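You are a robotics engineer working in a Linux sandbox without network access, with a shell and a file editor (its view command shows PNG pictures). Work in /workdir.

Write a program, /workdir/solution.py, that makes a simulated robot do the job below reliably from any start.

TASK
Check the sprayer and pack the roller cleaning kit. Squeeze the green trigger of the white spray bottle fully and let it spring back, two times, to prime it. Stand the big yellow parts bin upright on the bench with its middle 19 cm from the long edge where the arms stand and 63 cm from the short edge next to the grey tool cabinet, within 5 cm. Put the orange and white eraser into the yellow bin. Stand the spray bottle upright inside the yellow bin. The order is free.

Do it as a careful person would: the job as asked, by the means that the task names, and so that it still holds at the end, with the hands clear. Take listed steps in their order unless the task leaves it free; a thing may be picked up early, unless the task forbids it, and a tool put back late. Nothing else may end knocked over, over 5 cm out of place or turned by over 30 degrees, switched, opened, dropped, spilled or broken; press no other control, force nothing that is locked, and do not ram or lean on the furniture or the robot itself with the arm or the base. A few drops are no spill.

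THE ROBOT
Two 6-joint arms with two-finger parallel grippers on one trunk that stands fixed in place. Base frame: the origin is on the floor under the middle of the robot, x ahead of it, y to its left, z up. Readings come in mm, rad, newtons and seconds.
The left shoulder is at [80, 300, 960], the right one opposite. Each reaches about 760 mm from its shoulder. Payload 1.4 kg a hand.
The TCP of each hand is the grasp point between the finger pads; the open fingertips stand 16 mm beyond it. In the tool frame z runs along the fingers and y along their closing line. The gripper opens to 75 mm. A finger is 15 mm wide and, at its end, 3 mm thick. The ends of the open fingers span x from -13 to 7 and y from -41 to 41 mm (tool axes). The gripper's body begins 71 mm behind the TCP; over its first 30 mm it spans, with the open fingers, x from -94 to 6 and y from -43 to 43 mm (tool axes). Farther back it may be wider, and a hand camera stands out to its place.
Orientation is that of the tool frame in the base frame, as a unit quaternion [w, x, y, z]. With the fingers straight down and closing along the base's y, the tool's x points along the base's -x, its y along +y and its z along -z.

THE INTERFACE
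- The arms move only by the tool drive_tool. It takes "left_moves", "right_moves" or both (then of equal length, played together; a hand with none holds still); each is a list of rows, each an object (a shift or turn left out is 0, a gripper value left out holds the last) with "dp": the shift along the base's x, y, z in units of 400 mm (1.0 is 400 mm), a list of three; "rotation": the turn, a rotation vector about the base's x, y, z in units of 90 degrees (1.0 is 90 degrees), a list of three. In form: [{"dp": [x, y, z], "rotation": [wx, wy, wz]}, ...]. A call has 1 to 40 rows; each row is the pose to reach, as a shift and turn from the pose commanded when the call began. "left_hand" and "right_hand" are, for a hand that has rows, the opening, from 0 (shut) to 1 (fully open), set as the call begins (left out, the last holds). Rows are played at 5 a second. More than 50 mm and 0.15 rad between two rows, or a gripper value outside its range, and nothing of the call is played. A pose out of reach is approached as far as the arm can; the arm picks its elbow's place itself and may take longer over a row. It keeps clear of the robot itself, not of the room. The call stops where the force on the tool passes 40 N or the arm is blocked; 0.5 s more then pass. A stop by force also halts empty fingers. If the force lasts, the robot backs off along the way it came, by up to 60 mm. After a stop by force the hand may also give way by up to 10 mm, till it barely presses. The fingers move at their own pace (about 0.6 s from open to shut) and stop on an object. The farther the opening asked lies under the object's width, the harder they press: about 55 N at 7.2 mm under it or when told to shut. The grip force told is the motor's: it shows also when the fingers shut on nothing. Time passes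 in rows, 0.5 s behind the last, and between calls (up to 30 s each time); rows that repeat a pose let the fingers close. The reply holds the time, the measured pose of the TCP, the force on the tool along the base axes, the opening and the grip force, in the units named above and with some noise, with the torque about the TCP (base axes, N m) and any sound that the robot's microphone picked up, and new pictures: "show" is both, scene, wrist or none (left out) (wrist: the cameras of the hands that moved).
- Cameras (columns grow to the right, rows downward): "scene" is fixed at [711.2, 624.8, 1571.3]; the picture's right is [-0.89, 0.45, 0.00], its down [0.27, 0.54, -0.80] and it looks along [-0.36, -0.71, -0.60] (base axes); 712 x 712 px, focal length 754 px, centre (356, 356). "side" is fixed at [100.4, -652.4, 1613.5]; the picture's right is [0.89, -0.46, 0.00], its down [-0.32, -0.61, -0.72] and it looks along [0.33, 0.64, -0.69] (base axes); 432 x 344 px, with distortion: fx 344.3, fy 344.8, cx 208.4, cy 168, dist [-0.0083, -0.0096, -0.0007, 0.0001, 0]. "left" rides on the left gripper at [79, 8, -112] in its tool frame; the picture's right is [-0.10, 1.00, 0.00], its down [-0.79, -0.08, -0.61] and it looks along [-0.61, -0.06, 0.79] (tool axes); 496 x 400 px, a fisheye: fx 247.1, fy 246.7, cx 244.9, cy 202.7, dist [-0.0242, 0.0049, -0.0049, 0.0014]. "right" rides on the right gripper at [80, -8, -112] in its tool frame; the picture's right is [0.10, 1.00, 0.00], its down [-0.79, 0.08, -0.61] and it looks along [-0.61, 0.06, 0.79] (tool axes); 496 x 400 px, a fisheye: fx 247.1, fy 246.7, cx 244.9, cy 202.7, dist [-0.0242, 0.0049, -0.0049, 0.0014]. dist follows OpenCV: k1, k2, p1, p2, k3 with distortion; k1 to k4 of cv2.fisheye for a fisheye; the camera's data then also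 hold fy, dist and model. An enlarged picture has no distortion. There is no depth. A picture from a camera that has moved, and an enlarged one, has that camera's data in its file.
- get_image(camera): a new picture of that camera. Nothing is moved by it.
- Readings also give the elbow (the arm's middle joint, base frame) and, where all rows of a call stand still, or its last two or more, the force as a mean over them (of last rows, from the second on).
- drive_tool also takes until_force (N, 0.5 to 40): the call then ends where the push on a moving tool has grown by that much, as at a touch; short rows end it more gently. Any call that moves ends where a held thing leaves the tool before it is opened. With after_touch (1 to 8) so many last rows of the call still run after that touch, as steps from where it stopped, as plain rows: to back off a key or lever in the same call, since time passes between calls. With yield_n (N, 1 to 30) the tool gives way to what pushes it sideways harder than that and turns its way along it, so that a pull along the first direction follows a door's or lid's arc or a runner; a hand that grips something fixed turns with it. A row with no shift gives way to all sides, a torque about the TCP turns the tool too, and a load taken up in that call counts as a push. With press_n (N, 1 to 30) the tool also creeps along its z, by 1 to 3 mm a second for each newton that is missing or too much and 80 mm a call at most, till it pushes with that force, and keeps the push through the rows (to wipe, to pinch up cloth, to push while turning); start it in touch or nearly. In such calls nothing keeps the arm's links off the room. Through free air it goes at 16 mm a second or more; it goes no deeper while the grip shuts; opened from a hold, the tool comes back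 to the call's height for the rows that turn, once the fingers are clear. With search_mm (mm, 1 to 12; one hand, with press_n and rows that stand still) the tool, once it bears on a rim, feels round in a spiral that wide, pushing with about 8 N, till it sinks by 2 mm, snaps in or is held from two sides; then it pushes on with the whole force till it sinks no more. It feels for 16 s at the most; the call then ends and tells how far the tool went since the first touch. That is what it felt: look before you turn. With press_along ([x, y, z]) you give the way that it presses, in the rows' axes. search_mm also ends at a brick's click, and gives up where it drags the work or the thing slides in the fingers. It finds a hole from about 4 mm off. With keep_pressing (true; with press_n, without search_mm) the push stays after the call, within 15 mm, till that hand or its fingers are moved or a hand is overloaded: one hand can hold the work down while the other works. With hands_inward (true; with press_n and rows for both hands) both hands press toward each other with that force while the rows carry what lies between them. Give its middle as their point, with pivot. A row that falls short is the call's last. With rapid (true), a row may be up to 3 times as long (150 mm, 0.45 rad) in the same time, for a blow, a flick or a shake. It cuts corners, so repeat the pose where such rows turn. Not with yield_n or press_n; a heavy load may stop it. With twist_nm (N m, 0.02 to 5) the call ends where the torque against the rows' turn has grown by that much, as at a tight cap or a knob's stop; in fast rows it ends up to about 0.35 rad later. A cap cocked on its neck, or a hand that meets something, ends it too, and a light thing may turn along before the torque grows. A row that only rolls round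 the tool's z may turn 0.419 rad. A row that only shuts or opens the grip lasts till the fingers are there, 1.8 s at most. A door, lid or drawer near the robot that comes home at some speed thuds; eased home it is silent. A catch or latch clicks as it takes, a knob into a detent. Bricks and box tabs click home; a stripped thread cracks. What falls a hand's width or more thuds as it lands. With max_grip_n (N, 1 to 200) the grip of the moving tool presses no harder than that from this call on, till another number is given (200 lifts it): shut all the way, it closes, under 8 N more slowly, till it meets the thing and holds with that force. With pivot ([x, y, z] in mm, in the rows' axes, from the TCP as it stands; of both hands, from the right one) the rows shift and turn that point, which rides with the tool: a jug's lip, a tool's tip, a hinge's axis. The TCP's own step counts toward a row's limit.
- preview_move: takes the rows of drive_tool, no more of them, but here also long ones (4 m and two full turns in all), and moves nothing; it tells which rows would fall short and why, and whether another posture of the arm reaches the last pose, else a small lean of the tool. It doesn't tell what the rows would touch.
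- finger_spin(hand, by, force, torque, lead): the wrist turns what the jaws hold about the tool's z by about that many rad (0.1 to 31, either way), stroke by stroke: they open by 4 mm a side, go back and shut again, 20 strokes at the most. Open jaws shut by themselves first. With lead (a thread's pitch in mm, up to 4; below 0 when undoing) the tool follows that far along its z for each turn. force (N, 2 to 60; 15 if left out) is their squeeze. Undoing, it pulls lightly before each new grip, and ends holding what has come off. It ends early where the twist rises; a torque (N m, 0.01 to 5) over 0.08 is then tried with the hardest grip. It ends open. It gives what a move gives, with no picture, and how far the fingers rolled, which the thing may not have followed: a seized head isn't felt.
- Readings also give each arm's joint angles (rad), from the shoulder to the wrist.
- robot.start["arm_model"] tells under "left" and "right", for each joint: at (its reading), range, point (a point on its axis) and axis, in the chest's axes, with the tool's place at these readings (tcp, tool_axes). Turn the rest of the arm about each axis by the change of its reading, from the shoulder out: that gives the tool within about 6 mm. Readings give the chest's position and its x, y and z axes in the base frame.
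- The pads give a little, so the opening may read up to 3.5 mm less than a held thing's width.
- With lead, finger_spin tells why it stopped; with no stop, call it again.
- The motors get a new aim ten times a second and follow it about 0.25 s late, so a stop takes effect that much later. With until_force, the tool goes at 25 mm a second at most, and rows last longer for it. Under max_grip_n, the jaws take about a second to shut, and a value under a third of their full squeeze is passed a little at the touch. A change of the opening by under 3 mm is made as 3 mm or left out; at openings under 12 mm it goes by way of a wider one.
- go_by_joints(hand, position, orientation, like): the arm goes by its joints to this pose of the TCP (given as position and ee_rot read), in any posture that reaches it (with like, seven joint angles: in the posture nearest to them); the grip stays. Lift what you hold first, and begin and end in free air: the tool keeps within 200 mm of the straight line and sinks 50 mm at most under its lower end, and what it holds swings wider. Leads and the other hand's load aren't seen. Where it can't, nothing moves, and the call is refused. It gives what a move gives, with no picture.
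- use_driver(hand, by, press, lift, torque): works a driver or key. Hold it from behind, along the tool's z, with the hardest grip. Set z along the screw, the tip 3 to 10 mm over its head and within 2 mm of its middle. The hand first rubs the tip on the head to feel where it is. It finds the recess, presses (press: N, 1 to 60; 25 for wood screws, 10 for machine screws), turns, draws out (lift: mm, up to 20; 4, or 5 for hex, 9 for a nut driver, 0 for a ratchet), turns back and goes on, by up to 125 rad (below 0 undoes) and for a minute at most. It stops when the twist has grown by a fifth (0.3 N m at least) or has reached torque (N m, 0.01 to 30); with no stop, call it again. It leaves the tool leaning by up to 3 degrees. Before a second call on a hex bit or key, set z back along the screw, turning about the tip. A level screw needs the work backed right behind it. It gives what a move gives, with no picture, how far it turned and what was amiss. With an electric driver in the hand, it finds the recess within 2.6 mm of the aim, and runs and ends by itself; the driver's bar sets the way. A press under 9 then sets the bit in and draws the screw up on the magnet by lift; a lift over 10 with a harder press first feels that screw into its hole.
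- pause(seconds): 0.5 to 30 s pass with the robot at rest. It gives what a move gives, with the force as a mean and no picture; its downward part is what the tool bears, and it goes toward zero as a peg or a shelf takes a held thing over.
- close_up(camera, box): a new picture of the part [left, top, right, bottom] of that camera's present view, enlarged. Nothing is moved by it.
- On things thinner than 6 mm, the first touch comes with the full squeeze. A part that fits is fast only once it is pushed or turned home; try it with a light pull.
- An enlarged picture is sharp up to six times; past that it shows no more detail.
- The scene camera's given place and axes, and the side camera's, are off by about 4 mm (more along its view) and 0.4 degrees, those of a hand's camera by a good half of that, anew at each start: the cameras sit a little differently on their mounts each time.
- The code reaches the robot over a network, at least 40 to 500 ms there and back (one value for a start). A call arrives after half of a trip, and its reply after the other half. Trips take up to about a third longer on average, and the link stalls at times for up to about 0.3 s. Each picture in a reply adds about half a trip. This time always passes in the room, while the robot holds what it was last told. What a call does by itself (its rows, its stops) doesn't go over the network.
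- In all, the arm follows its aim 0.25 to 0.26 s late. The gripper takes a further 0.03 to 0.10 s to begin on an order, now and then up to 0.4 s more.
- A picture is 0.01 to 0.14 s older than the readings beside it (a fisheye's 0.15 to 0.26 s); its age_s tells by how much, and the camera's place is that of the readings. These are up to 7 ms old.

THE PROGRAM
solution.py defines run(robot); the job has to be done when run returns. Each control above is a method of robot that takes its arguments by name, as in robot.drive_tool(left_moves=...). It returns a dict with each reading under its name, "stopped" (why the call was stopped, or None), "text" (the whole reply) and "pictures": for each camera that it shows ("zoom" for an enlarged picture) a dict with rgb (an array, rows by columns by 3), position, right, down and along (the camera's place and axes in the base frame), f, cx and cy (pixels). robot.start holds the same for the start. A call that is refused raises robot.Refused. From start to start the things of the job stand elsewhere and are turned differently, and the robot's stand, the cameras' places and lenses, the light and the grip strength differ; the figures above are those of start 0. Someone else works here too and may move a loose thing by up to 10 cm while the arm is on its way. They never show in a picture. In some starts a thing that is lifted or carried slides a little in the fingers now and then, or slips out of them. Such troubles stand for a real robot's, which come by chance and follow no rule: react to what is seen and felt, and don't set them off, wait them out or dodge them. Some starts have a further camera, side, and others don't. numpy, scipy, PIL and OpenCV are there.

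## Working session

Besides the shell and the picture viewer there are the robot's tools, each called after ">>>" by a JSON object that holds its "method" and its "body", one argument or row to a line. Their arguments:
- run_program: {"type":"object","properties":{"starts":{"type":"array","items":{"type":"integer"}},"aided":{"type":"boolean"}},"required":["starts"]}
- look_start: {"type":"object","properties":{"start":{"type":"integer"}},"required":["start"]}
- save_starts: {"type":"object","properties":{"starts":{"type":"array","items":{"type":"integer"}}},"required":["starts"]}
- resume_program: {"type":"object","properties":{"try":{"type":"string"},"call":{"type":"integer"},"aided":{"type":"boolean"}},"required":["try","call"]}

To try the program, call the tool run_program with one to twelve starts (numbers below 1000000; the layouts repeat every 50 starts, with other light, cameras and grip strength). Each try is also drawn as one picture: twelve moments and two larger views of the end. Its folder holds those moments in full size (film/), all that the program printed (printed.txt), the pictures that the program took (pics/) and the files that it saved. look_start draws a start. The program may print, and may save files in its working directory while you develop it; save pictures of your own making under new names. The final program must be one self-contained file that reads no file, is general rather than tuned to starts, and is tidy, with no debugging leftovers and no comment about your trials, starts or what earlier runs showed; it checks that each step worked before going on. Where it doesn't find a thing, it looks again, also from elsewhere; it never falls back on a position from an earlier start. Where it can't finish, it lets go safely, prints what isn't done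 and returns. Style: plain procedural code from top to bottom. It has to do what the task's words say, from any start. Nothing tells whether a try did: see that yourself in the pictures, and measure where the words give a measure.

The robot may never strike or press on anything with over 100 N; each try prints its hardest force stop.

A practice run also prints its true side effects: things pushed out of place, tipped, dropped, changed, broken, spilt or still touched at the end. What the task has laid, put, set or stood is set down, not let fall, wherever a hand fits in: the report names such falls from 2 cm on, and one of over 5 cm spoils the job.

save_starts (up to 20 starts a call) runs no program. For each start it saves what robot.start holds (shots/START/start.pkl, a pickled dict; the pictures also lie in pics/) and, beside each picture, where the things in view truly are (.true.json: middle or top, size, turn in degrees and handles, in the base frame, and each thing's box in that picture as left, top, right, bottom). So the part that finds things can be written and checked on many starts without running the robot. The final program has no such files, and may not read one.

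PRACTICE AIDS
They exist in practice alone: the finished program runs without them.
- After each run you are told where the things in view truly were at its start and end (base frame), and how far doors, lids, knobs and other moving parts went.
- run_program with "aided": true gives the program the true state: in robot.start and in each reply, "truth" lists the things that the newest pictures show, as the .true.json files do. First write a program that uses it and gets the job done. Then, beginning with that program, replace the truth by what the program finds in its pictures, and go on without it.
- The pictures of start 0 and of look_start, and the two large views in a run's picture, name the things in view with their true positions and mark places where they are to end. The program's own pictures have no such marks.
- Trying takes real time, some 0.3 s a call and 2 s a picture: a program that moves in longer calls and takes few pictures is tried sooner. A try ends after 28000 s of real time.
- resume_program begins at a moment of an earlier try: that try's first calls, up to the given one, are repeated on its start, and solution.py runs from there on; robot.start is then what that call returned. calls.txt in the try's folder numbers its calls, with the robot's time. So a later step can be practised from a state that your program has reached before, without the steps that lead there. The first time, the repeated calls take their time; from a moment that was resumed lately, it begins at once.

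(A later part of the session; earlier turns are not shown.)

>>> {"method": "run_program", "body": {
  "starts": [14,18,50,51,52,53,54,55,56,57,58,59],
  "aided": true
}}

```text
start 14: the program ran to its end; ended at 268 s after 149 calls; force stops 0; side effects: none; picture: runs/012_start14/film.png
truly, at the start (base frame, mm): cleaner spray trigger middle [593.0, 95.0, 1085.0], turned to -0.0 degrees (shut 0.0, open 20.0); parts bin middle [530.0, -270.0, 922.0], turned -90.0 degrees; workbench front strip top [510.0, 150.0, 860.0], turned -90.0 degrees; eraser middle [404.0, 253.0, 866.0], turned -56.0 degrees; cleaner spray middle [624.0, 115.0, 995.0], turned 32.0 degrees; small hex key middle [691.0, -231.0, 861.0], turned -75.0 degrees; yellow disc left tip middle [680.0, -434.0, 861.0], turned to -0.0 degrees (shut 0.0, open 50.0); blue disc right wing middle [695.0, -201.0, 861.0], turned to -0.0 degrees (shut 0.0, open 50.0); yellow disc left wing middle [676.0, -459.0, 861.0], turned to -0.0 degrees (shut 0.0, open 50.0); light test card middle [685.0, 480.0, 860.0], its own corners [[658.0, 523.0, 860.0], [664.0, 433.0, 860.0], [712.0, 437.0, 860.0], [706.0, 527.0, 860.0]], 100% lying open; blue scoring disc middle [701.0, -168.0, 861.0], turned -50.0 degrees; yellow disc right tip middle [705.0, -425.0, 861.0], turned to -0.0 degrees (shut 0.0, open 50.0); blue disc right tip middle [719.0, -210.0, 861.0], turned to -0.0 degrees (shut 0.0, open 50.0); yellow scoring disc middle [707.0, -470.0, 861.0], turned 110.0 degrees; tommy bar middle [745.0, -320.0, 863.0], turned 8.0 degrees; yellow disc right wing middle [724.0, -441.0, 861.0], turned to -0.0 degrees (shut 0.0, open 50.0)
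truly, at the end (base frame, mm): cleaner spray trigger middle [591.0, -79.0, 1089.0], turned to -0.0 degrees (shut 0.0, open 20.0); parts bin middle [575.0, -68.0, 922.0], turned -125.0 degrees; workbench front strip top [510.0, 150.0, 860.0], turned -90.0 degrees; eraser middle [524.0, -31.0, 870.0], turned -34.0 degrees; cleaner spray middle [620.0, -101.0, 999.0], turned -38.0 degrees
truly, parts that move: cleaner spray trigger turns from 0 (shut) to 20 (open) degrees: -0 at the start, -0 to 20 on the way, -0 at the end; yellow disc left tip turns from 0 (shut) to 50 (open) degrees: -0 at the start, -0 to -0 on the way, -0 at the end; blue disc right wing turns from 0 (shut) to 50 (open) degrees: -0 at the start, -0 to -0 on the way, -0 at the end; yellow disc left wing turns from 0 (shut) to 50 (open) degrees: -0 at the start, -0 to -0 on the way, -0 at the end; yellow disc right tip turns from 0 (shut) to 50 (open) degrees: -0 at the start, -0 to -0 on the way, -0 at the end; blue disc right tip turns from 0 (shut) to 50 (open) degrees: -0 at the start, -0 to -0 on the way, -0 at the end; yellow disc right wing turns from 0 (shut) to 50 (open) degrees: -0 at the start, -0 to -0 on the way, -0 at the end; blue disc left tip turns from 0 (shut) to 50 (open) degrees: -0 at the start, -0 to -0 on the way, -0 at the end
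Done: the sprayer is primed and stands, with the eraser, in the bin at its place.

start 18: the program ran to its end; ended at 293 s after 180 calls; force stops 0; side effects: none; picture: runs/012_start18/film.png
truly, at the start (base frame, mm): cleaner spray trigger middle [619.0, 274.0, 1085.0], turned to -0.0 degrees (shut 0.0, open 20.0); parts bin middle [574.0, -292.0, 922.0], turned -3.0 degrees; workbench front strip top [510.0, 200.0, 860.0], turned -90.0 degrees; eraser middle [404.0, 122.0, 866.0], turned -4.0 degrees; cleaner spray middle [595.0, 301.0, 995.0], turned 132.0 degrees; yellow disc left tip middle [680.0, -384.0, 861.0], turned to -0.0 degrees (shut 0.0, open 50.0); yellow disc left wing middle [676.0, -409.0, 861.0], turned to -0.0 degrees (shut 0.0, open 50.0); small hex key middle [691.0, -181.0, 861.0], turned -75.0 degrees; yellow disc right tip middle [705.0, -375.0, 861.0], turned to -0.0 degrees (shut 0.0, open 50.0); blue disc right wing middle [695.0, -151.0, 861.0], turned to -0.0 degrees (shut 0.0, open 50.0); yellow scoring disc middle [707.0, -420.0, 861.0], turned 110.0 degrees; yellow disc right wing middle [724.0, -391.0, 861.0], turned to -0.0 degrees (shut 0.0, open 50.0); tommy bar middle [745.0, -270.0, 863.0], turned 8.0 degrees; blue disc right tip middle [719.0, -160.0, 861.0], turned to -0.0 degrees (shut 0.0, open 50.0); blue scoring disc middle [701.0, -118.0, 861.0], turned -50.0 degrees; light test card middle [685.0, 530.0, 860.0], its own corners [[658.0, 573.0, 860.0], [664.0, 483.0, 860.0], [712.0, 487.0, 860.0], [706.0, 577.0, 860.0]], 100% lying open
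truly, at the end (base frame, mm): cleaner spray trigger middle [627.0, -83.0, 1089.0], turned to -0.0 degrees (shut 0.0, open 20.0); parts bin middle [571.0, -13.0, 922.0], turned -119.0 degrees; workbench front strip top [510.0, 200.0, 860.0], turned -90.0 degrees; eraser middle [517.0, 16.0, 870.0], turned -29.0 degrees; cleaner spray middle [594.0, -68.0, 999.0], turned 156.0 degrees
truly, parts that move: cleaner spray trigger turns from 0 (shut) to 20 (open) degrees: -0 at the start, -0 to 20 on the way, -0 at the end; yellow disc left tip turns from 0 (shut) to 50 (open) degrees: -0 at the start, -0 to -0 on the way, -0 at the end; yellow disc left wing turns from 0 (shut) to 50 (open) degrees: -0 at the start, -0 to -0 on the way, -0 at the end; yellow disc right tip turns from 0 (shut) to 50 (open) degrees: -0 at the start, -0 to -0 on the way, -0 at the end; blue disc right wing turns from 0 (shut) to 50 (open) degrees: -0 at the start, -0 to -0 on the way, -0 at the end; yellow disc right wing turns from 0 (shut) to 50 (open) degrees: -0 at the start, -0 to -0 on the way, -0 at the end; blue disc right tip turns from 0 (shut) to 50 (open) degrees: -0 at the start, -0 to -0 on the way, -0 at the end; blue disc left tip turns from 0 (shut) to 50 (open) degrees: -0 at the start, -0 to -0 on the way, -0 at the end
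Trouble: the bin is not where it was seen.
Done: the sprayer is primed and stands, with the eraser, in the bin at its place.

start 50: the program ran to its end; ended at 283 s after 186 calls; force stops 0; side effects: none; picture: runs/012_start50/film.png
truly, at the start (base frame, mm): cleaner spray trigger middle [546.0, 296.0, 1085.0], turned to -0.0 degrees (shut 0.0, open 20.0); parts bin middle [471.0, -230.0, 922.0], turned 2.0 degrees; workbench front strip top [460.0, 150.0, 860.0], turned -90.0 degrees; eraser middle [449.0, 255.0, 866.0], turned -153.0 degrees; cleaner spray middle [555.0, 260.0, 995.0], turned -75.0 degrees; yellow disc left tip middle [630.0, -434.0, 861.0], turned to -0.0 degrees (shut 0.0, open 50.0); yellow disc left wing middle [626.0, -459.0, 861.0], turned to -0.0 degrees (shut 0.0, open 50.0); yellow disc right tip middle [655.0, -425.0, 861.0], turned to -0.0 degrees (shut 0.0, open 50.0); small hex key middle [641.0, -231.0, 861.0], turned -75.0 degrees; light test card middle [635.0, 480.0, 860.0], its own corners [[608.0, 523.0, 860.0], [614.0, 433.0, 860.0], [662.0, 437.0, 860.0], [656.0, 527.0, 860.0]], 100% lying open; yellow scoring disc middle [657.0, -470.0, 861.0], turned 110.0 degrees; yellow disc right wing middle [674.0, -441.0, 861.0], turned to -0.0 degrees (shut 0.0, open 50.0); blue disc right wing middle [645.0, -201.0, 861.0], turned to -0.0 degrees (shut 0.0, open 50.0); tommy bar middle [695.0, -320.0, 863.0], turned 8.0 degrees; blue disc right tip middle [669.0, -210.0, 861.0], turned to -0.0 degrees (shut 0.0, open 50.0); blue scoring disc middle [651.0, -168.0, 861.0], turned -50.0 degrees
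truly, at the end (base frame, mm): cleaner spray trigger middle [544.0, -78.0, 1089.0], turned to -0.0 degrees (shut 0.0, open 20.0); parts bin middle [527.0, -77.0, 922.0], turned -116.0 degrees; workbench front strip top [460.0, 150.0, 860.0], turned -90.0 degrees; eraser middle [471.0, -50.0, 870.0], turned 154.0 degrees; cleaner spray middle [577.0, -93.0, 999.0], turned -25.0 degrees; small hex key middle [641.0, -231.0, 861.0], turned -75.0 degrees; blue disc right wing middle [645.0, -201.0, 861.0], turned to -0.0 degrees (shut 0.0, open 50.0); blue scoring disc middle [651.0, -168.0, 861.0], turned -50.0 degrees
truly, parts that move: cleaner spray trigger turns from 0 (shut) to 20 (open) degrees: -0 at the start, -0 to 20 on the way, -0 at the end; yellow disc left tip turns from 0 (shut) to 50 (open) degrees: -0 at the start, -0 to -0 on the way, -0 at the end; yellow disc left wing turns from 0 (shut) to 50 (open) degrees: -0 at the start, -0 to -0 on the way, -0 at the end; yellow disc right tip turns from 0 (shut) to 50 (open) degrees: -0 at the start, -0 to -0 on the way, -0 at the end; yellow disc right wing turns from 0 (shut) to 50 (open) degrees: -0 at the start, -0 to -0 on the way, -0 at the end; blue disc right wing turns from 0 (shut) to 50 (open) degrees: -0 at the start, -0 to -0 on the way, -0 at the end; blue disc right tip turns from 0 (shut) to 50 (open) degrees: -0 at the start, -0 to -0 on the way, -0 at the end; blue disc left tip turns from 0 (shut) to 50 (open) degrees: -0 at the start, -0 to -0 on the way, -0 at the end
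Trouble: the left arm was stopped in row 7 (left hand): the held thing left the tool; the commanded pose is now the measured one.
Done: the sprayer is primed and stands, with the eraser, in the bin at its place.

start 51: the program ran to its end; ended at 264 s after 154 calls; force stops 0; side effects: none; picture: runs/012_start51/film.png
truly, at the start (base frame, mm): cleaner spray trigger middle [674.0, 269.0, 1085.0], turned to -0.0 degrees (shut 0.0, open 20.0); parts bin middle [530.0, -270.0, 922.0], turned -90.0 degrees; workbench front strip top [510.0, 150.0, 860.0], turned -90.0 degrees; eraser middle [505.0, 219.0, 866.0], turned 156.0 degrees; cleaner spray middle [638.0, 279.0, 995.0], turned 163.0 degrees; light test card middle [685.0, 480.0, 860.0], its own corners [[658.0, 523.0, 860.0], [664.0, 433.0, 860.0], [712.0, 437.0, 860.0], [706.0, 527.0, 860.0]], 100% lying open; small hex key middle [691.0, -231.0, 861.0], turned -75.0 degrees; yellow disc left tip middle [680.0, -434.0, 861.0], turned to -0.0 degrees (shut 0.0, open 50.0); blue disc right wing middle [695.0, -201.0, 861.0], turned to -0.0 degrees (shut 0.0, open 50.0); yellow disc left wing middle [676.0, -459.0, 861.0], turned to -0.0 degrees (shut 0.0, open 50.0); medium test card middle [685.0, 590.0, 860.0], its own corners [[666.0, 637.0, 860.0], [656.0, 548.0, 860.0], [704.0, 543.0, 860.0], [714.0, 632.0, 860.0]], 100% lying open; blue scoring disc middle [701.0, -168.0, 861.0], turned -50.0 degrees; yellow disc right tip middle [705.0, -425.0, 861.0], turned to -0.0 degrees (shut 0.0, open 50.0); blue disc right tip middle [719.0, -210.0, 861.0], turned to -0.0 degrees (shut 0.0, open 50.0); yellow scoring disc middle [707.0, -470.0, 861.0], turned 110.0 degrees; tommy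 bar middle [745.0, -320.0, 863.0], turned 8.0 degrees
truly, at the end (base frame, mm): cleaner spray trigger middle [645.0, -112.0, 1089.0], turned to -0.0 degrees (shut 0.0, open 20.0); parts bin middle [576.0, -63.0, 922.0], turned -123.0 degrees; workbench front strip top [510.0, 150.0, 860.0], turned -90.0 degrees; eraser middle [525.0, -29.0, 870.0], turned 147.0 degrees; cleaner spray middle [615.0, -91.0, 999.0], turned 145.0 degrees
truly, parts that move: cleaner spray trigger turns from 0 (shut) to 20 (open) degrees: -0 at the start, -0 to 20 on the way, -0 at the end; yellow disc left tip turns from 0 (shut) to 50 (open) degrees: -0 at the start, -0 to -0 on the way, -0 at the end; blue disc right wing turns from 0 (shut) to 50 (open) degrees: -0 at the start, -0 to -0 on the way, -0 at the end; yellow disc left wing turns from 0 (shut) to 50 (open) degrees: -0 at the start, -0 to -0 on the way, -0 at the end; yellow disc right tip turns from 0 (shut) to 50 (open) degrees: -0 at the start, -0 to -0 on the way, -0 at the end; blue disc right tip turns from 0 (shut) to 50 (open) degrees: -0 at the start, -0 to -0 on the way, -0 at the end; yellow disc right wing turns from 0 (shut) to 50 (open) degrees: -0 at the start, -0 to -0 on the way, -0 at the end; blue disc left tip turns from 0 (shut) to 50 (open) degrees: -0 at the start, -0 to -0 on the way, -0 at the end
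Trouble: the eraser is not where it was seen.
Done: the sprayer is primed and stands, with the eraser, in the bin at its place.

start 52: the program ran to its end; ended at 272 s after 152 calls; force stops 0; side effects: none; picture: runs/012_start52/film.png
truly, at the start (base frame, mm): cleaner spray trigger middle [573.0, 231.0, 1085.0], turned to -0.0 degrees (shut 0.0, open 20.0); parts bin middle [475.0, -340.0, 922.0], turned -178.0 degrees; workbench front strip top [510.0, 100.0, 860.0], turned -90.0 degrees; eraser middle [460.0, 48.0, 866.0], turned -55.0 degrees; cleaner spray middle [610.0, 236.0, 995.0], turned 8.0 degrees; light test card middle [685.0, 430.0, 860.0], its own corners [[658.0, 473.0, 860.0], [664.0, 383.0, 860.0], [712.0, 387.0, 860.0], [706.0, 477.0, 860.0]], 100% lying open; medium test card middle [685.0, 540.0, 860.0], its own corners [[666.0, 587.0, 860.0], [656.0, 498.0, 860.0], [704.0, 493.0, 860.0], [714.0, 582.0, 860.0]], 100% lying open; small hex key middle [691.0, -281.0, 861.0], turned -75.0 degrees; blue disc right wing middle [695.0, -251.0, 861.0], turned to -0.0 degrees (shut 0.0, open 50.0); blue scoring disc middle [701.0, -218.0, 861.0], turned -50.0 degrees; blue disc right tip middle [719.0, -260.0, 861.0], turned to -0.0 degrees (shut 0.0, open 50.0); blue disc left wing middle [735.0, -219.0, 861.0], turned to -0.0 degrees (shut 0.0, open 50.0); blue disc left tip middle [739.0, -244.0, 861.0], turned to -0.0 degrees (shut 0.0, open 50.0); bone folder middle [774.0, 525.0, 863.0], turned -78.0 degrees; yellow disc left tip middle [680.0, -484.0, 861.0], turned to -0.0 degrees (shut 0.0, open 50.0)
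truly, at the end (base frame, mm): cleaner spray trigger middle [568.0, -122.0, 1089.0], turned to -0.0 degrees (shut 0.0, open 20.0); parts bin middle [570.0, -106.0, 922.0], turned -130.0 degrees; workbench front strip top [510.0, 100.0, 860.0], turned -90.0 degrees; eraser middle [523.0, -66.0, 870.0], turned -41.0 degrees; cleaner spray middle [596.0, -145.0, 999.0], turned -40.0 degrees
truly, parts that move: cleaner spray trigger turns from 0 (shut) to 20 (open) degrees: -0 at the start, -0 to 20 on the way, -0 at the end; blue disc right wing turns from 0 (shut) to 50 (open) degrees: -0 at the start, -0 to -0 on the way, -0 at the end; blue disc right tip turns from 0 (shut) to 50 (open) degrees: -0 at the start, -0 to -0 on the way, -0 at the end; blue disc left wing turns from 0 (shut) to 50 (open) degrees: -0 at the start, -0 to -0 on the way, -0 at the end; blue disc left tip turns from 0 (shut) to 50 (open) degrees: -0 at the start, -0 to -0 on the way, -0 at the end; yellow disc left tip turns from 0 (shut) to 50 (open) degrees: -0 at the start, -0 to -0 on the way, -0 at the end; yellow disc left wing turns from 0 (shut) to 50 (open) degrees: -0 at the start, -0 to -0 on the way, -0 at the end; yellow disc right tip turns from 0 (shut) to 50 (open) degrees: -0 at the start, -0 to -0 on the way, -0 at the end
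Done: the sprayer is primed and stands, with the eraser, in the bin at its place.

start 53: the program ran to its end; ended at 269 s after 173 calls; force stops 0; side effects: none; picture: runs/012_start53/film.png
truly, at the start (base frame, mm): cleaner spray trigger middle [621.0, 268.0, 1085.0], turned to -0.0 degrees (shut 0.0, open 20.0); parts bin middle [532.0, -249.0, 922.0], turned -89.0 degrees; workbench front strip top [510.0, 150.0, 860.0], turned -90.0 degrees; eraser middle [447.0, 109.0, 866.0], turned 149.0 degrees; cleaner spray middle [631.0, 304.0, 995.0], turned 74.0 degrees; light test card middle [685.0, 480.0, 860.0], its own corners [[658.0, 523.0, 860.0], [664.0, 433.0, 860.0], [712.0, 437.0, 860.0], [706.0, 527.0, 860.0]], 100% lying open; small hex key middle [691.0, -231.0, 861.0], turned -75.0 degrees; yellow disc left tip middle [680.0, -434.0, 861.0], turned to -0.0 degrees (shut 0.0, open 50.0); blue disc right wing middle [695.0, -201.0, 861.0], turned to -0.0 degrees (shut 0.0, open 50.0); yellow disc left wing middle [676.0, -459.0, 861.0], turned to -0.0 degrees (shut 0.0, open 50.0); medium test card middle [685.0, 590.0, 860.0], its own corners [[666.0, 637.0, 860.0], [656.0, 548.0, 860.0], [704.0, 543.0, 860.0], [714.0, 632.0, 860.0]], 100% lying open; blue scoring disc middle [701.0, -168.0, 861.0], turned -50.0 degrees; yellow disc right tip middle [705.0, -425.0, 861.0], turned to -0.0 degrees (shut 0.0, open 50.0); blue disc right tip middle [719.0, -210.0, 861.0], turned to -0.0 degrees (shut 0.0, open 50.0); tommy bar middle [745.0, -320.0, 863.0], turned 8.0 degrees; yellow disc right wing middle [724.0, -441.0, 861.0], turned to -0.0 degrees (shut 0.0, open 50.0)
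truly, at the end (base frame, mm): cleaner spray trigger middle [596.0, -83.0, 1089.0], turned to -0.0 degrees (shut 0.0, open 20.0); parts bin middle [577.0, -76.0, 922.0], turned -126.0 degrees; workbench front strip top [510.0, 150.0, 860.0], turned -90.0 degrees; eraser middle [527.0, -42.0, 870.0], turned 144.0 degrees; cleaner spray middle [625.0, -105.0, 999.0], turned -38.0 degrees
truly, parts that move: cleaner spray trigger turns from 0 (shut) to 20 (open) degrees: -0 at the start, -0 to 20 on the way, -0 at the end; yellow disc left tip turns from 0 (shut) to 50 (open) degrees: -0 at the start, -0 to -0 on the way, -0 at the end; blue disc right wing turns from 0 (shut) to 50 (open) degrees: -0 at the start, -0 to -0 on the way, -0 at the end; yellow disc left wing turns from 0 (shut) to 50 (open) degrees: -0 at the start, -0 to -0 on the way, -0 at the end; yellow disc right tip turns from 0 (shut) to 50 (open) degrees: -0 at the start, -0 to -0 on the way, -0 at the end; blue disc right tip turns from 0 (shut) to 50 (open) degrees: -0 at the start, -0 to -0 on the way, -0 at the end; yellow disc right wing turns from 0 (shut) to 50 (open) degrees: -0 at the start, -0 to -0 on the way, -0 at the end; blue disc left tip turns from 0 (shut) to 50 (open) degrees: -0 at the start, -0 to -0 on the way, -0 at the end
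Trouble: the right arm was stopped in row 9 (right hand): the held thing left the tool; the commanded pose is now the measured one.
Done: the sprayer is primed and stands, with the eraser, in the bin at its place.

start 54: the program ran to its end; ended at 312 s after 187 calls; force stops 0; side effects: none; picture: runs/012_start54/film.png
truly, at the start (base frame, mm): cleaner spray trigger middle [492.0, 319.0, 1085.0], turned to -0.0 degrees (shut 0.0, open 20.0); parts bin middle [459.0, -229.0, 922.0], turned 91.0 degrees; workbench front strip top [460.0, 150.0, 860.0], turned -90.0 degrees; eraser middle [444.0, 199.0, 866.0], turned -43.0 degrees; cleaner spray middle [528.0, 327.0, 995.0], turned 13.0 degrees; yellow disc left wing middle [626.0, -459.0, 861.0], turned to -0.0 degrees (shut 0.0, open 50.0); yellow disc left tip middle [630.0, -434.0, 861.0], turned to -0.0 degrees (shut 0.0, open 50.0); yellow disc right tip middle [655.0, -425.0, 861.0], turned to -0.0 degrees (shut 0.0, open 50.0); yellow scoring disc middle [657.0, -470.0, 861.0], turned 110.0 degrees; yellow disc right wing middle [674.0, -441.0, 861.0], turned to -0.0 degrees (shut 0.0, open 50.0); small hex key middle [641.0, -231.0, 861.0], turned -75.0 degrees; tommy bar middle [695.0, -320.0, 863.0], turned 8.0 degrees; blue disc right wing middle [645.0, -201.0, 861.0], turned to -0.0 degrees (shut 0.0, open 50.0); blue disc right tip middle [669.0, -210.0, 861.0], turned to -0.0 degrees (shut 0.0, open 50.0); blue scoring disc middle [651.0, -168.0, 861.0], turned -50.0 degrees; light test card middle [635.0, 480.0, 860.0], its own corners [[608.0, 523.0, 860.0], [614.0, 433.0, 860.0], [662.0, 437.0, 860.0], [656.0, 527.0, 860.0]], 100% lying open
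truly, at the end (base frame, mm): cleaner spray trigger middle [511.0, -86.0, 1089.0], turned to -0.0 degrees (shut 0.0, open 20.0); parts bin middle [513.0, -66.0, 922.0], turned -134.0 degrees; workbench front strip top [460.0, 150.0, 860.0], turned -90.0 degrees; eraser middle [468.0, -21.0, 870.0], turned -44.0 degrees; cleaner spray middle [539.0, -109.0, 999.0], turned -40.0 degrees; small hex key middle [641.0, -231.0, 861.0], turned -75.0 degrees; blue disc right wing middle [645.0, -201.0, 861.0], turned to -0.0 degrees (shut 0.0, open 50.0); blue scoring disc middle [651.0, -168.0, 861.0], turned -50.0 degrees
truly, parts that move: cleaner spray trigger turns from 0 (shut) to 20 (open) degrees: -0 at the start, -0 to 20 on the way, -0 at the end; yellow disc left wing turns from 0 (shut) to 50 (open) degrees: -0 at the start, -0 to -0 on the way, -0 at the end; yellow disc left tip turns from 0 (shut) to 50 (open) degrees: -0 at the start, -0 to -0 on the way, -0 at the end; yellow disc right tip turns from 0 (shut) to 50 (open) degrees: -0 at the start, -0 to -0 on the way, -0 at the end; yellow disc right wing turns from 0 (shut) to 50 (open) degrees: -0 at the start, -0 to -0 on the way, -0 at the end; blue disc right wing turns from 0 (shut) to 50 (open) degrees: -0 at the start, -0 to -0 on the way, -0 at the end; blue disc right tip turns from 0 (shut) to 50 (open) degrees: -0 at the start, -0 to -0 on the way, -0 at the end; blue disc left tip turns from 0 (shut) to 50 (open) degrees: -0 at the start, -0 to -0 on the way, -0 at the end
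Trouble: the eraser is not where it was seen.
Done: the sprayer is primed and stands, with the eraser, in the bin at its place.

start 55: the program ran to its end; ended at 227 s after 144 calls; force stops 0; side effects: none; picture: runs/012_start55/film.png
truly, at the start (base frame, mm): cleaner spray trigger middle [517.0, 382.0, 1085.0], turned to -0.0 degrees (shut 0.0, open 20.0); parts bin middle [459.0, -223.0, 922.0], turned -179.0 degrees; workbench front strip top [510.0, 150.0, 860.0], turned -90.0 degrees; eraser middle [480.0, 196.0, 866.0], turned 134.0 degrees; cleaner spray middle [536.0, 350.0, 995.0], turned -60.0 degrees; yellow disc left wing middle [676.0, -459.0, 861.0], turned to -0.0 degrees (shut 0.0, open 50.0); yellow disc left tip middle [680.0, -434.0, 861.0], turned to -0.0 degrees (shut 0.0, open 50.0); yellow disc right tip middle [705.0, -425.0, 861.0], turned to -0.0 degrees (shut 0.0, open 50.0); yellow scoring disc middle [707.0, -470.0, 861.0], turned 110.0 degrees; yellow disc right wing middle [724.0, -441.0, 861.0], turned to -0.0 degrees (shut 0.0, open 50.0); small hex key middle [691.0, -231.0, 861.0], turned -75.0 degrees; tommy bar middle [745.0, -320.0, 863.0], turned 8.0 degrees; blue disc right wing middle [695.0, -201.0, 861.0], turned to -0.0 degrees (shut 0.0, open 50.0); blue disc right tip middle [719.0, -210.0, 861.0], turned to -0.0 degrees (shut 0.0, open 50.0); blue scoring disc middle [701.0, -168.0, 861.0], turned -50.0 degrees; light test card middle [685.0, 480.0, 860.0], its own corners [[658.0, 523.0, 860.0], [664.0, 433.0, 860.0], [712.0, 437.0, 860.0], [706.0, 527.0, 860.0]], 100% lying open
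truly, at the end (base frame, mm): cleaner spray trigger middle [577.0, -67.0, 1089.0], turned to -0.0 degrees (shut 0.0, open 20.0); parts bin middle [562.0, -71.0, 922.0], turned -129.0 degrees; workbench front strip top [510.0, 150.0, 860.0], turned -90.0 degrees; eraser middle [520.0, -32.0, 870.0], turned 142.0 degrees; cleaner spray middle [606.0, -90.0, 999.0], turned -38.0 degrees
truly, parts that move: cleaner spray trigger turns from 0 (shut) to 20 (open) degrees: -0 at the start, -0 to 20 on the way, -0 at the end; yellow disc left wing turns from 0 (shut) to 50 (open) degrees: -0 at the start, -0 to -0 on the way, -0 at the end; yellow disc left tip turns from 0 (shut) to 50 (open) degrees: -0 at the start, -0 to -0 on the way, -0 at the end; yellow disc right tip turns from 0 (shut) to 50 (open) degrees: -0 at the start, -0 to -0 on the way, -0 at the end; yellow disc right wing turns from 0 (shut) to 50 (open) degrees: -0 at the start, -0 to -0 on the way, -0 at the end; blue disc right wing turns from 0 (shut) to 50 (open) degrees: -0 at the start, -0 to -0 on the way, -0 at the end; blue disc right tip turns from 0 (shut) to 50 (open) degrees: -0 at the start, -0 to -0 on the way, -0 at the end; blue disc left tip turns from 0 (shut) to 50 (open) degrees: -0 at the start, -0 to -0 on the way, -0 at the end
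Done: the sprayer is primed and stands, with the eraser, in the bin at its place.

start 56: the program ran to its end; ended at 298 s after 190 calls; force stops 0; side effects: none; picture: runs/012_start56/film.png
truly, at the start (base frame, mm): cleaner spray trigger middle [484.0, 316.0, 1085.0], turned to -0.0 degrees (shut 0.0, open 20.0); parts bin middle [532.0, -217.0, 922.0], turned 89.0 degrees; workbench front strip top [510.0, 150.0, 860.0], turned -90.0 degrees; eraser middle [541.0, 91.0, 866.0], turned -29.0 degrees; cleaner spray middle [473.0, 281.0, 995.0], turned -108.0 degrees; small hex key middle [691.0, -231.0, 861.0], turned -75.0 degrees; yellow disc left tip middle [680.0, -434.0, 861.0], turned to -0.0 degrees (shut 0.0, open 50.0); blue disc right wing middle [695.0, -201.0, 861.0], turned to -0.0 degrees (shut 0.0, open 50.0); yellow disc left wing middle [676.0, -459.0, 861.0], turned to -0.0 degrees (shut 0.0, open 50.0); blue scoring disc middle [701.0, -168.0, 861.0], turned -50.0 degrees; light test card middle [685.0, 480.0, 860.0], its own corners [[658.0, 523.0, 860.0], [664.0, 433.0, 860.0], [712.0, 437.0, 860.0], [706.0, 527.0, 860.0]], 100% lying open; blue disc right tip middle [719.0, -210.0, 861.0], turned to -0.0 degrees (shut 0.0, open 50.0); yellow scoring disc middle [707.0, -470.0, 861.0], turned 110.0 degrees; tommy bar middle [745.0, -320.0, 863.0], turned 8.0 degrees; blue disc left tip middle [739.0, -194.0, 861.0], turned to -0.0 degrees (shut 0.0, open 50.0); blue disc left wing middle [735.0, -169.0, 861.0], turned to -0.0 degrees (shut 0.0, open 50.0)
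truly, at the end (base frame, mm): cleaner spray trigger middle [637.0, -110.0, 1089.0], turned to -0.0 degrees (shut 0.0, open 20.0); parts bin middle [560.0, -64.0, 922.0], turned -129.0 degrees; workbench front strip top [510.0, 150.0, 860.0], turned -90.0 degrees; eraser middle [513.0, -22.0, 870.0], turned -39.0 degrees; cleaner spray middle [613.0, -83.0, 999.0], turned 131.0 degrees
truly, parts that move: cleaner spray trigger turns from 0 (shut) to 20 (open) degrees: -0 at the start, -0 to 20 on the way, -0 at the end; yellow disc left tip turns from 0 (shut) to 50 (open) degrees: -0 at the start, -0 to -0 on the way, -0 at the end; blue disc right wing turns from 0 (shut) to 50 (open) degrees: -0 at the start, -0 to -0 on the way, -0 at the end; yellow disc left wing turns from 0 (shut) to 50 (open) degrees: -0 at the start, -0 to -0 on the way, -0 at the end; blue disc right tip turns from 0 (shut) to 50 (open) degrees: -0 at the start, -0 to -0 on the way, -0 at the end; blue disc left tip turns from 0 (shut) to 50 (open) degrees: -0 at the start, -0 to -0 on the way, -0 at the end; blue disc left wing turns from 0 (shut) to 50 (open) degrees: -0 at the start, -0 to -0 on the way, -0 at the end; yellow disc right tip turns from 0 (shut) to 50 (open) degrees: -0 at the start, -0 to -0 on the way, -0 at the end
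Trouble: the sprayer is not where it was seen.
Trouble: the right arm was stopped in row 11 (right hand): the held thing left the tool; the commanded pose is now the measured one.
Done: the sprayer is primed and stands, with the eraser, in the bin at its place.

start 57: the program ran to its end; ended at 227 s after 143 calls; force stops 0; side effects: none; picture: runs/012_start57/film.png
truly, at the start (base frame, mm): cleaner spray trigger middle [491.0, 239.0, 1085.0], turned to -0.0 degrees (shut 0.0, open 20.0); parts bin middle [530.0, -270.0, 922.0], turned -90.0 degrees; workbench front strip top [510.0, 150.0, 860.0], turned -90.0 degrees; eraser middle [481.0, 117.0, 866.0], turned -13.0 degrees; cleaner spray middle [525.0, 254.0, 995.0], turned 24.0 degrees; small hex key middle [691.0, -231.0, 861.0], turned -75.0 degrees; yellow disc left tip middle [680.0, -434.0, 861.0], turned to -0.0 degrees (shut 0.0, open 50.0); yellow disc left wing middle [676.0, -459.0, 861.0], turned to -0.0 degrees (shut 0.0, open 50.0); blue disc right wing middle [695.0, -201.0, 861.0], turned to -0.0 degrees (shut 0.0, open 50.0); blue scoring disc middle [701.0, -168.0, 861.0], turned -50.0 degrees; yellow disc right tip middle [705.0, -425.0, 861.0], turned to -0.0 degrees (shut 0.0, open 50.0); light test card middle [685.0, 480.0, 860.0], its own corners [[658.0, 523.0, 860.0], [664.0, 433.0, 860.0], [712.0, 437.0, 860.0], [706.0, 527.0, 860.0]], 100% lying open; blue disc right tip middle [719.0, -210.0, 861.0], turned to -0.0 degrees (shut 0.0, open 50.0); yellow scoring disc middle [707.0, -470.0, 861.0], turned 110.0 degrees; tommy bar middle [745.0, -320.0, 863.0], turned 8.0 degrees; yellow disc right wing middle [724.0, -441.0, 861.0], turned to -0.0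 degrees (shut 0.0, open 50.0)
truly, at the end (base frame, mm): cleaner spray trigger middle [571.0, -92.0, 1089.0], turned to -0.0 degrees (shut 0.0, open 20.0); parts bin middle [571.0, -77.0, 922.0], turned -126.0 degrees; workbench front strip top [510.0, 150.0, 860.0], turned -90.0 degrees; eraser middle [519.0, -35.0, 870.0], turned -37.0 degrees; cleaner spray middle [601.0, -113.0, 999.0], turned -35.0 degrees
truly, parts that move: cleaner spray trigger turns from 0 (shut) to 20 (open) degrees: -0 at the start, -0 to 20 on the way, -0 at the end; yellow disc left tip turns from 0 (shut) to 50 (open) degrees: -0 at the start, -0 to -0 on the way, -0 at the end; yellow disc left wing turns from 0 (shut) to 50 (open) degrees: -0 at the start, -0 to -0 on the way, -0 at the end; blue disc right wing turns from 0 (shut) to 50 (open) degrees: -0 at the start, -0 to -0 on the way, -0 at the end; yellow disc right tip turns from 0 (shut) to 50 (open) degrees: -0 at the start, -0 to -0 on the way, -0 at the end; blue disc right tip turns from 0 (shut) to 50 (open) degrees: -0 at the start, -0 to -0 on the way, -0 at the end; yellow disc right wing turns from 0 (shut) to 50 (open) degrees: -0 at the start, -0 to -0 on the way, -0 at the end; blue disc left tip turns from 0 (shut) to 50 (open) degrees: -0 at the start, -0 to -0 on the way, -0 at the end
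Done: the sprayer is primed and stands, with the eraser, in the bin at its place.

start 58: the program ran to its end; ended at 226 s after 150 calls; force stops 0; side effects: none; picture: runs/012_start58/film.png
truly, at the start (base frame, mm): cleaner spray trigger middle [556.0, 248.0, 1085.0], turned to -0.0 degrees (shut 0.0, open 20.0); parts bin middle [511.0, -257.0, 922.0], turned -89.0 degrees; workbench front strip top [510.0, 150.0, 860.0], turned -90.0 degrees; eraser middle [437.0, 190.0, 866.0], turned -143.0 degrees; cleaner spray middle [543.0, 283.0, 995.0], turned 111.0 degrees; yellow disc left wing middle [676.0, -459.0, 861.0], turned to -0.0 degrees (shut 0.0, open 50.0); yellow disc left tip middle [680.0, -434.0, 861.0], turned to -0.0 degrees (shut 0.0, open 50.0); yellow disc right tip middle [705.0, -425.0, 861.0], turned to -0.0 degrees (shut 0.0, open 50.0); yellow scoring disc middle [707.0, -470.0, 861.0], turned 110.0 degrees; yellow disc right wing middle [724.0, -441.0, 861.0], turned to -0.0 degrees (shut 0.0, open 50.0); small hex key middle [691.0, -231.0, 861.0], turned -75.0 degrees; tommy bar middle [745.0, -320.0, 863.0], turned 8.0 degrees; blue disc right wing middle [695.0, -201.0, 861.0], turned to -0.0 degrees (shut 0.0, open 50.0); blue disc right tip middle [719.0, -210.0, 861.0], turned to -0.0 degrees (shut 0.0, open 50.0); blue scoring disc middle [701.0, -168.0, 861.0], turned -50.0 degrees; light test card middle [685.0, 480.0, 860.0], its own corners [[658.0, 523.0, 860.0], [664.0, 433.0, 860.0], [712.0, 437.0, 860.0], [706.0, 527.0, 860.0]], 100% lying open
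truly, at the end (base frame, mm): cleaner spray trigger middle [661.0, -117.0, 1089.0], turned to -0.0 degrees (shut 0.0, open 20.0); parts bin middle [579.0, -74.0, 922.0], turned -125.0 degrees; workbench front strip top [510.0, 150.0, 860.0], turned -90.0 degrees; eraser middle [529.0, -39.0, 870.0], turned 145.0 degrees; cleaner spray middle [631.0, -96.0, 999.0], turned 145.0 degrees
truly, parts that move: cleaner spray trigger turns from 0 (shut) to 20 (open) degrees: -0 at the start, -0 to 20 on the way, -0 at the end; yellow disc left wing turns from 0 (shut) to 50 (open) degrees: -0 at the start, -0 to -0 on the way, -0 at the end; yellow disc left tip turns from 0 (shut) to 50 (open) degrees: -0 at the start, -0 to -0 on the way, -0 at the end; yellow disc right tip turns from 0 (shut) to 50 (open) degrees: -0 at the start, -0 to -0 on the way, -0 at the end; yellow disc right wing turns from 0 (shut) to 50 (open) degrees: -0 at the start, -0 to -0 on the way, -0 at the end; blue disc right wing turns from 0 (shut) to 50 (open) degrees: -0 at the start, -0 to -0 on the way, -0 at the end; blue disc right tip turns from 0 (shut) to 50 (open) degrees: -0 at the start, -0 to -0 on the way, -0 at the end; blue disc left tip turns from 0 (shut) to 50 (open) degrees: -0 at the start, -0 to -0 on the way, -0 at the end
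Done: the sprayer is primed and stands, with the eraser, in the bin at its place.

start 59: the program ran to its end; ended at 606 s after 324 calls; force stops 0; side effects: none; picture: runs/012_start59/film.png
truly, at the start (base frame, mm): cleaner spray trigger middle [564.0, 144.0, 1085.0], turned to -0.0 degrees (shut 0.0, open 20.0); parts bin middle [530.0, -320.0, 922.0], turned -90.0 degrees; workbench front strip top [510.0, 100.0, 860.0], turned -90.0 degrees; eraser middle [418.0, -7.0, 866.0], turned -63.0 degrees; cleaner spray middle [547.0, 111.0, 995.0], turned -117.0 degrees; light test card middle [685.0, 430.0, 860.0], its own corners [[658.0, 473.0, 860.0], [664.0, 383.0, 860.0], [712.0, 387.0, 860.0], [706.0, 477.0, 860.0]], 100% lying open; medium test card middle [685.0, 540.0, 860.0], its own corners [[666.0, 587.0, 860.0], [656.0, 498.0, 860.0], [704.0, 493.0, 860.0], [714.0, 582.0, 860.0]], 100% lying open; small hex key middle [691.0, -281.0, 861.0], turned -75.0 degrees; blue disc right wing middle [695.0, -251.0, 861.0], turned to -0.0 degrees (shut 0.0, open 50.0); blue scoring disc middle [701.0, -218.0, 861.0], turned -50.0 degrees; blue disc right tip middle [719.0, -260.0, 861.0], turned to -0.0 degrees (shut 0.0, open 50.0); yellow disc left tip middle [680.0, -484.0, 861.0], turned to -0.0 degrees (shut 0.0, open 50.0); yellow disc left wing middle [676.0, -509.0, 861.0], turned to -0.0 degrees (shut 0.0, open 50.0); yellow disc right tip middle [705.0, -475.0, 861.0], turned to -0.0 degrees (shut 0.0, open 50.0); blue disc left wing middle [735.0, -219.0, 861.0], turned to -0.0 degrees (shut 0.0, open 50.0); blue disc left tip middle [739.0, -244.0, 861.0], turned to -0.0 degrees (shut 0.0, open 50.0)
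truly, at the end (base frame, mm): parts bin middle [606.0, 245.0, 922.0], turned -162.0 degrees; workbench front strip top [510.0, 100.0, 860.0], turned -90.0 degrees; eraser middle [579.0, 295.0, 870.0], turned -70.0 degrees; cleaner spray middle [774.0, 464.0, 888.0], turned -101.0 degrees
truly, parts that move: cleaner spray trigger turns from 0 (shut) to 20 (open) degrees: -0 at the start, -0 to 20 on the way, -0 at the end; blue disc right wing turns from 0 (shut) to 50 (open) degrees: -0 at the start, -0 to -0 on the way, -0 at the end; blue disc right tip turns from 0 (shut) to 50 (open) degrees: -0 at the start, -0 to -0 on the way, -0 at the end; yellow disc left tip turns from 0 (shut) to 50 (open) degrees: -0 at the start, -0 to -0 on the way, -0 at the end; yellow disc left wing turns from 0 (shut) to 50 (open) degrees: -0 at the start, -0 to -0 on the way, -0 at the end; yellow disc right tip turns from 0 (shut) to 50 (open) degrees: -0 at the start, -0 to -0 on the way, -0 at the end; blue disc left wing turns from 0 (shut) to 50 (open) degrees: -0 at the start, -0 to -0 on the way, -0 at the end; blue disc left tip turns from 0 (shut) to 50 (open) degrees: -0 at the start, -0 to -0 on the way, -0 at the end
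Trouble: the right arm was stopped in row 7 (right hand): the held thing left the tool; the commanded pose is now the measured one.
Trouble: the sprayer was not found.
Trouble: the sprayer's collar is out of reach.
Trouble: the left arm was stopped in row 5 (left hand): the held thing left the tool; the commanded pose is now the measured one.
Trouble: the left arm was stopped in row 27 (left hand): the arm was blocked; the commanded pose is now the measured one.
Trouble: the sprayer was not found.
Trouble: the sprayer was not found.
Trouble: the sprayer was not found.
Trouble: the sprayer was not found.
Trouble: the sprayer was not found.
Not done: stand the bin at its place, stand the sprayer in the bin
```

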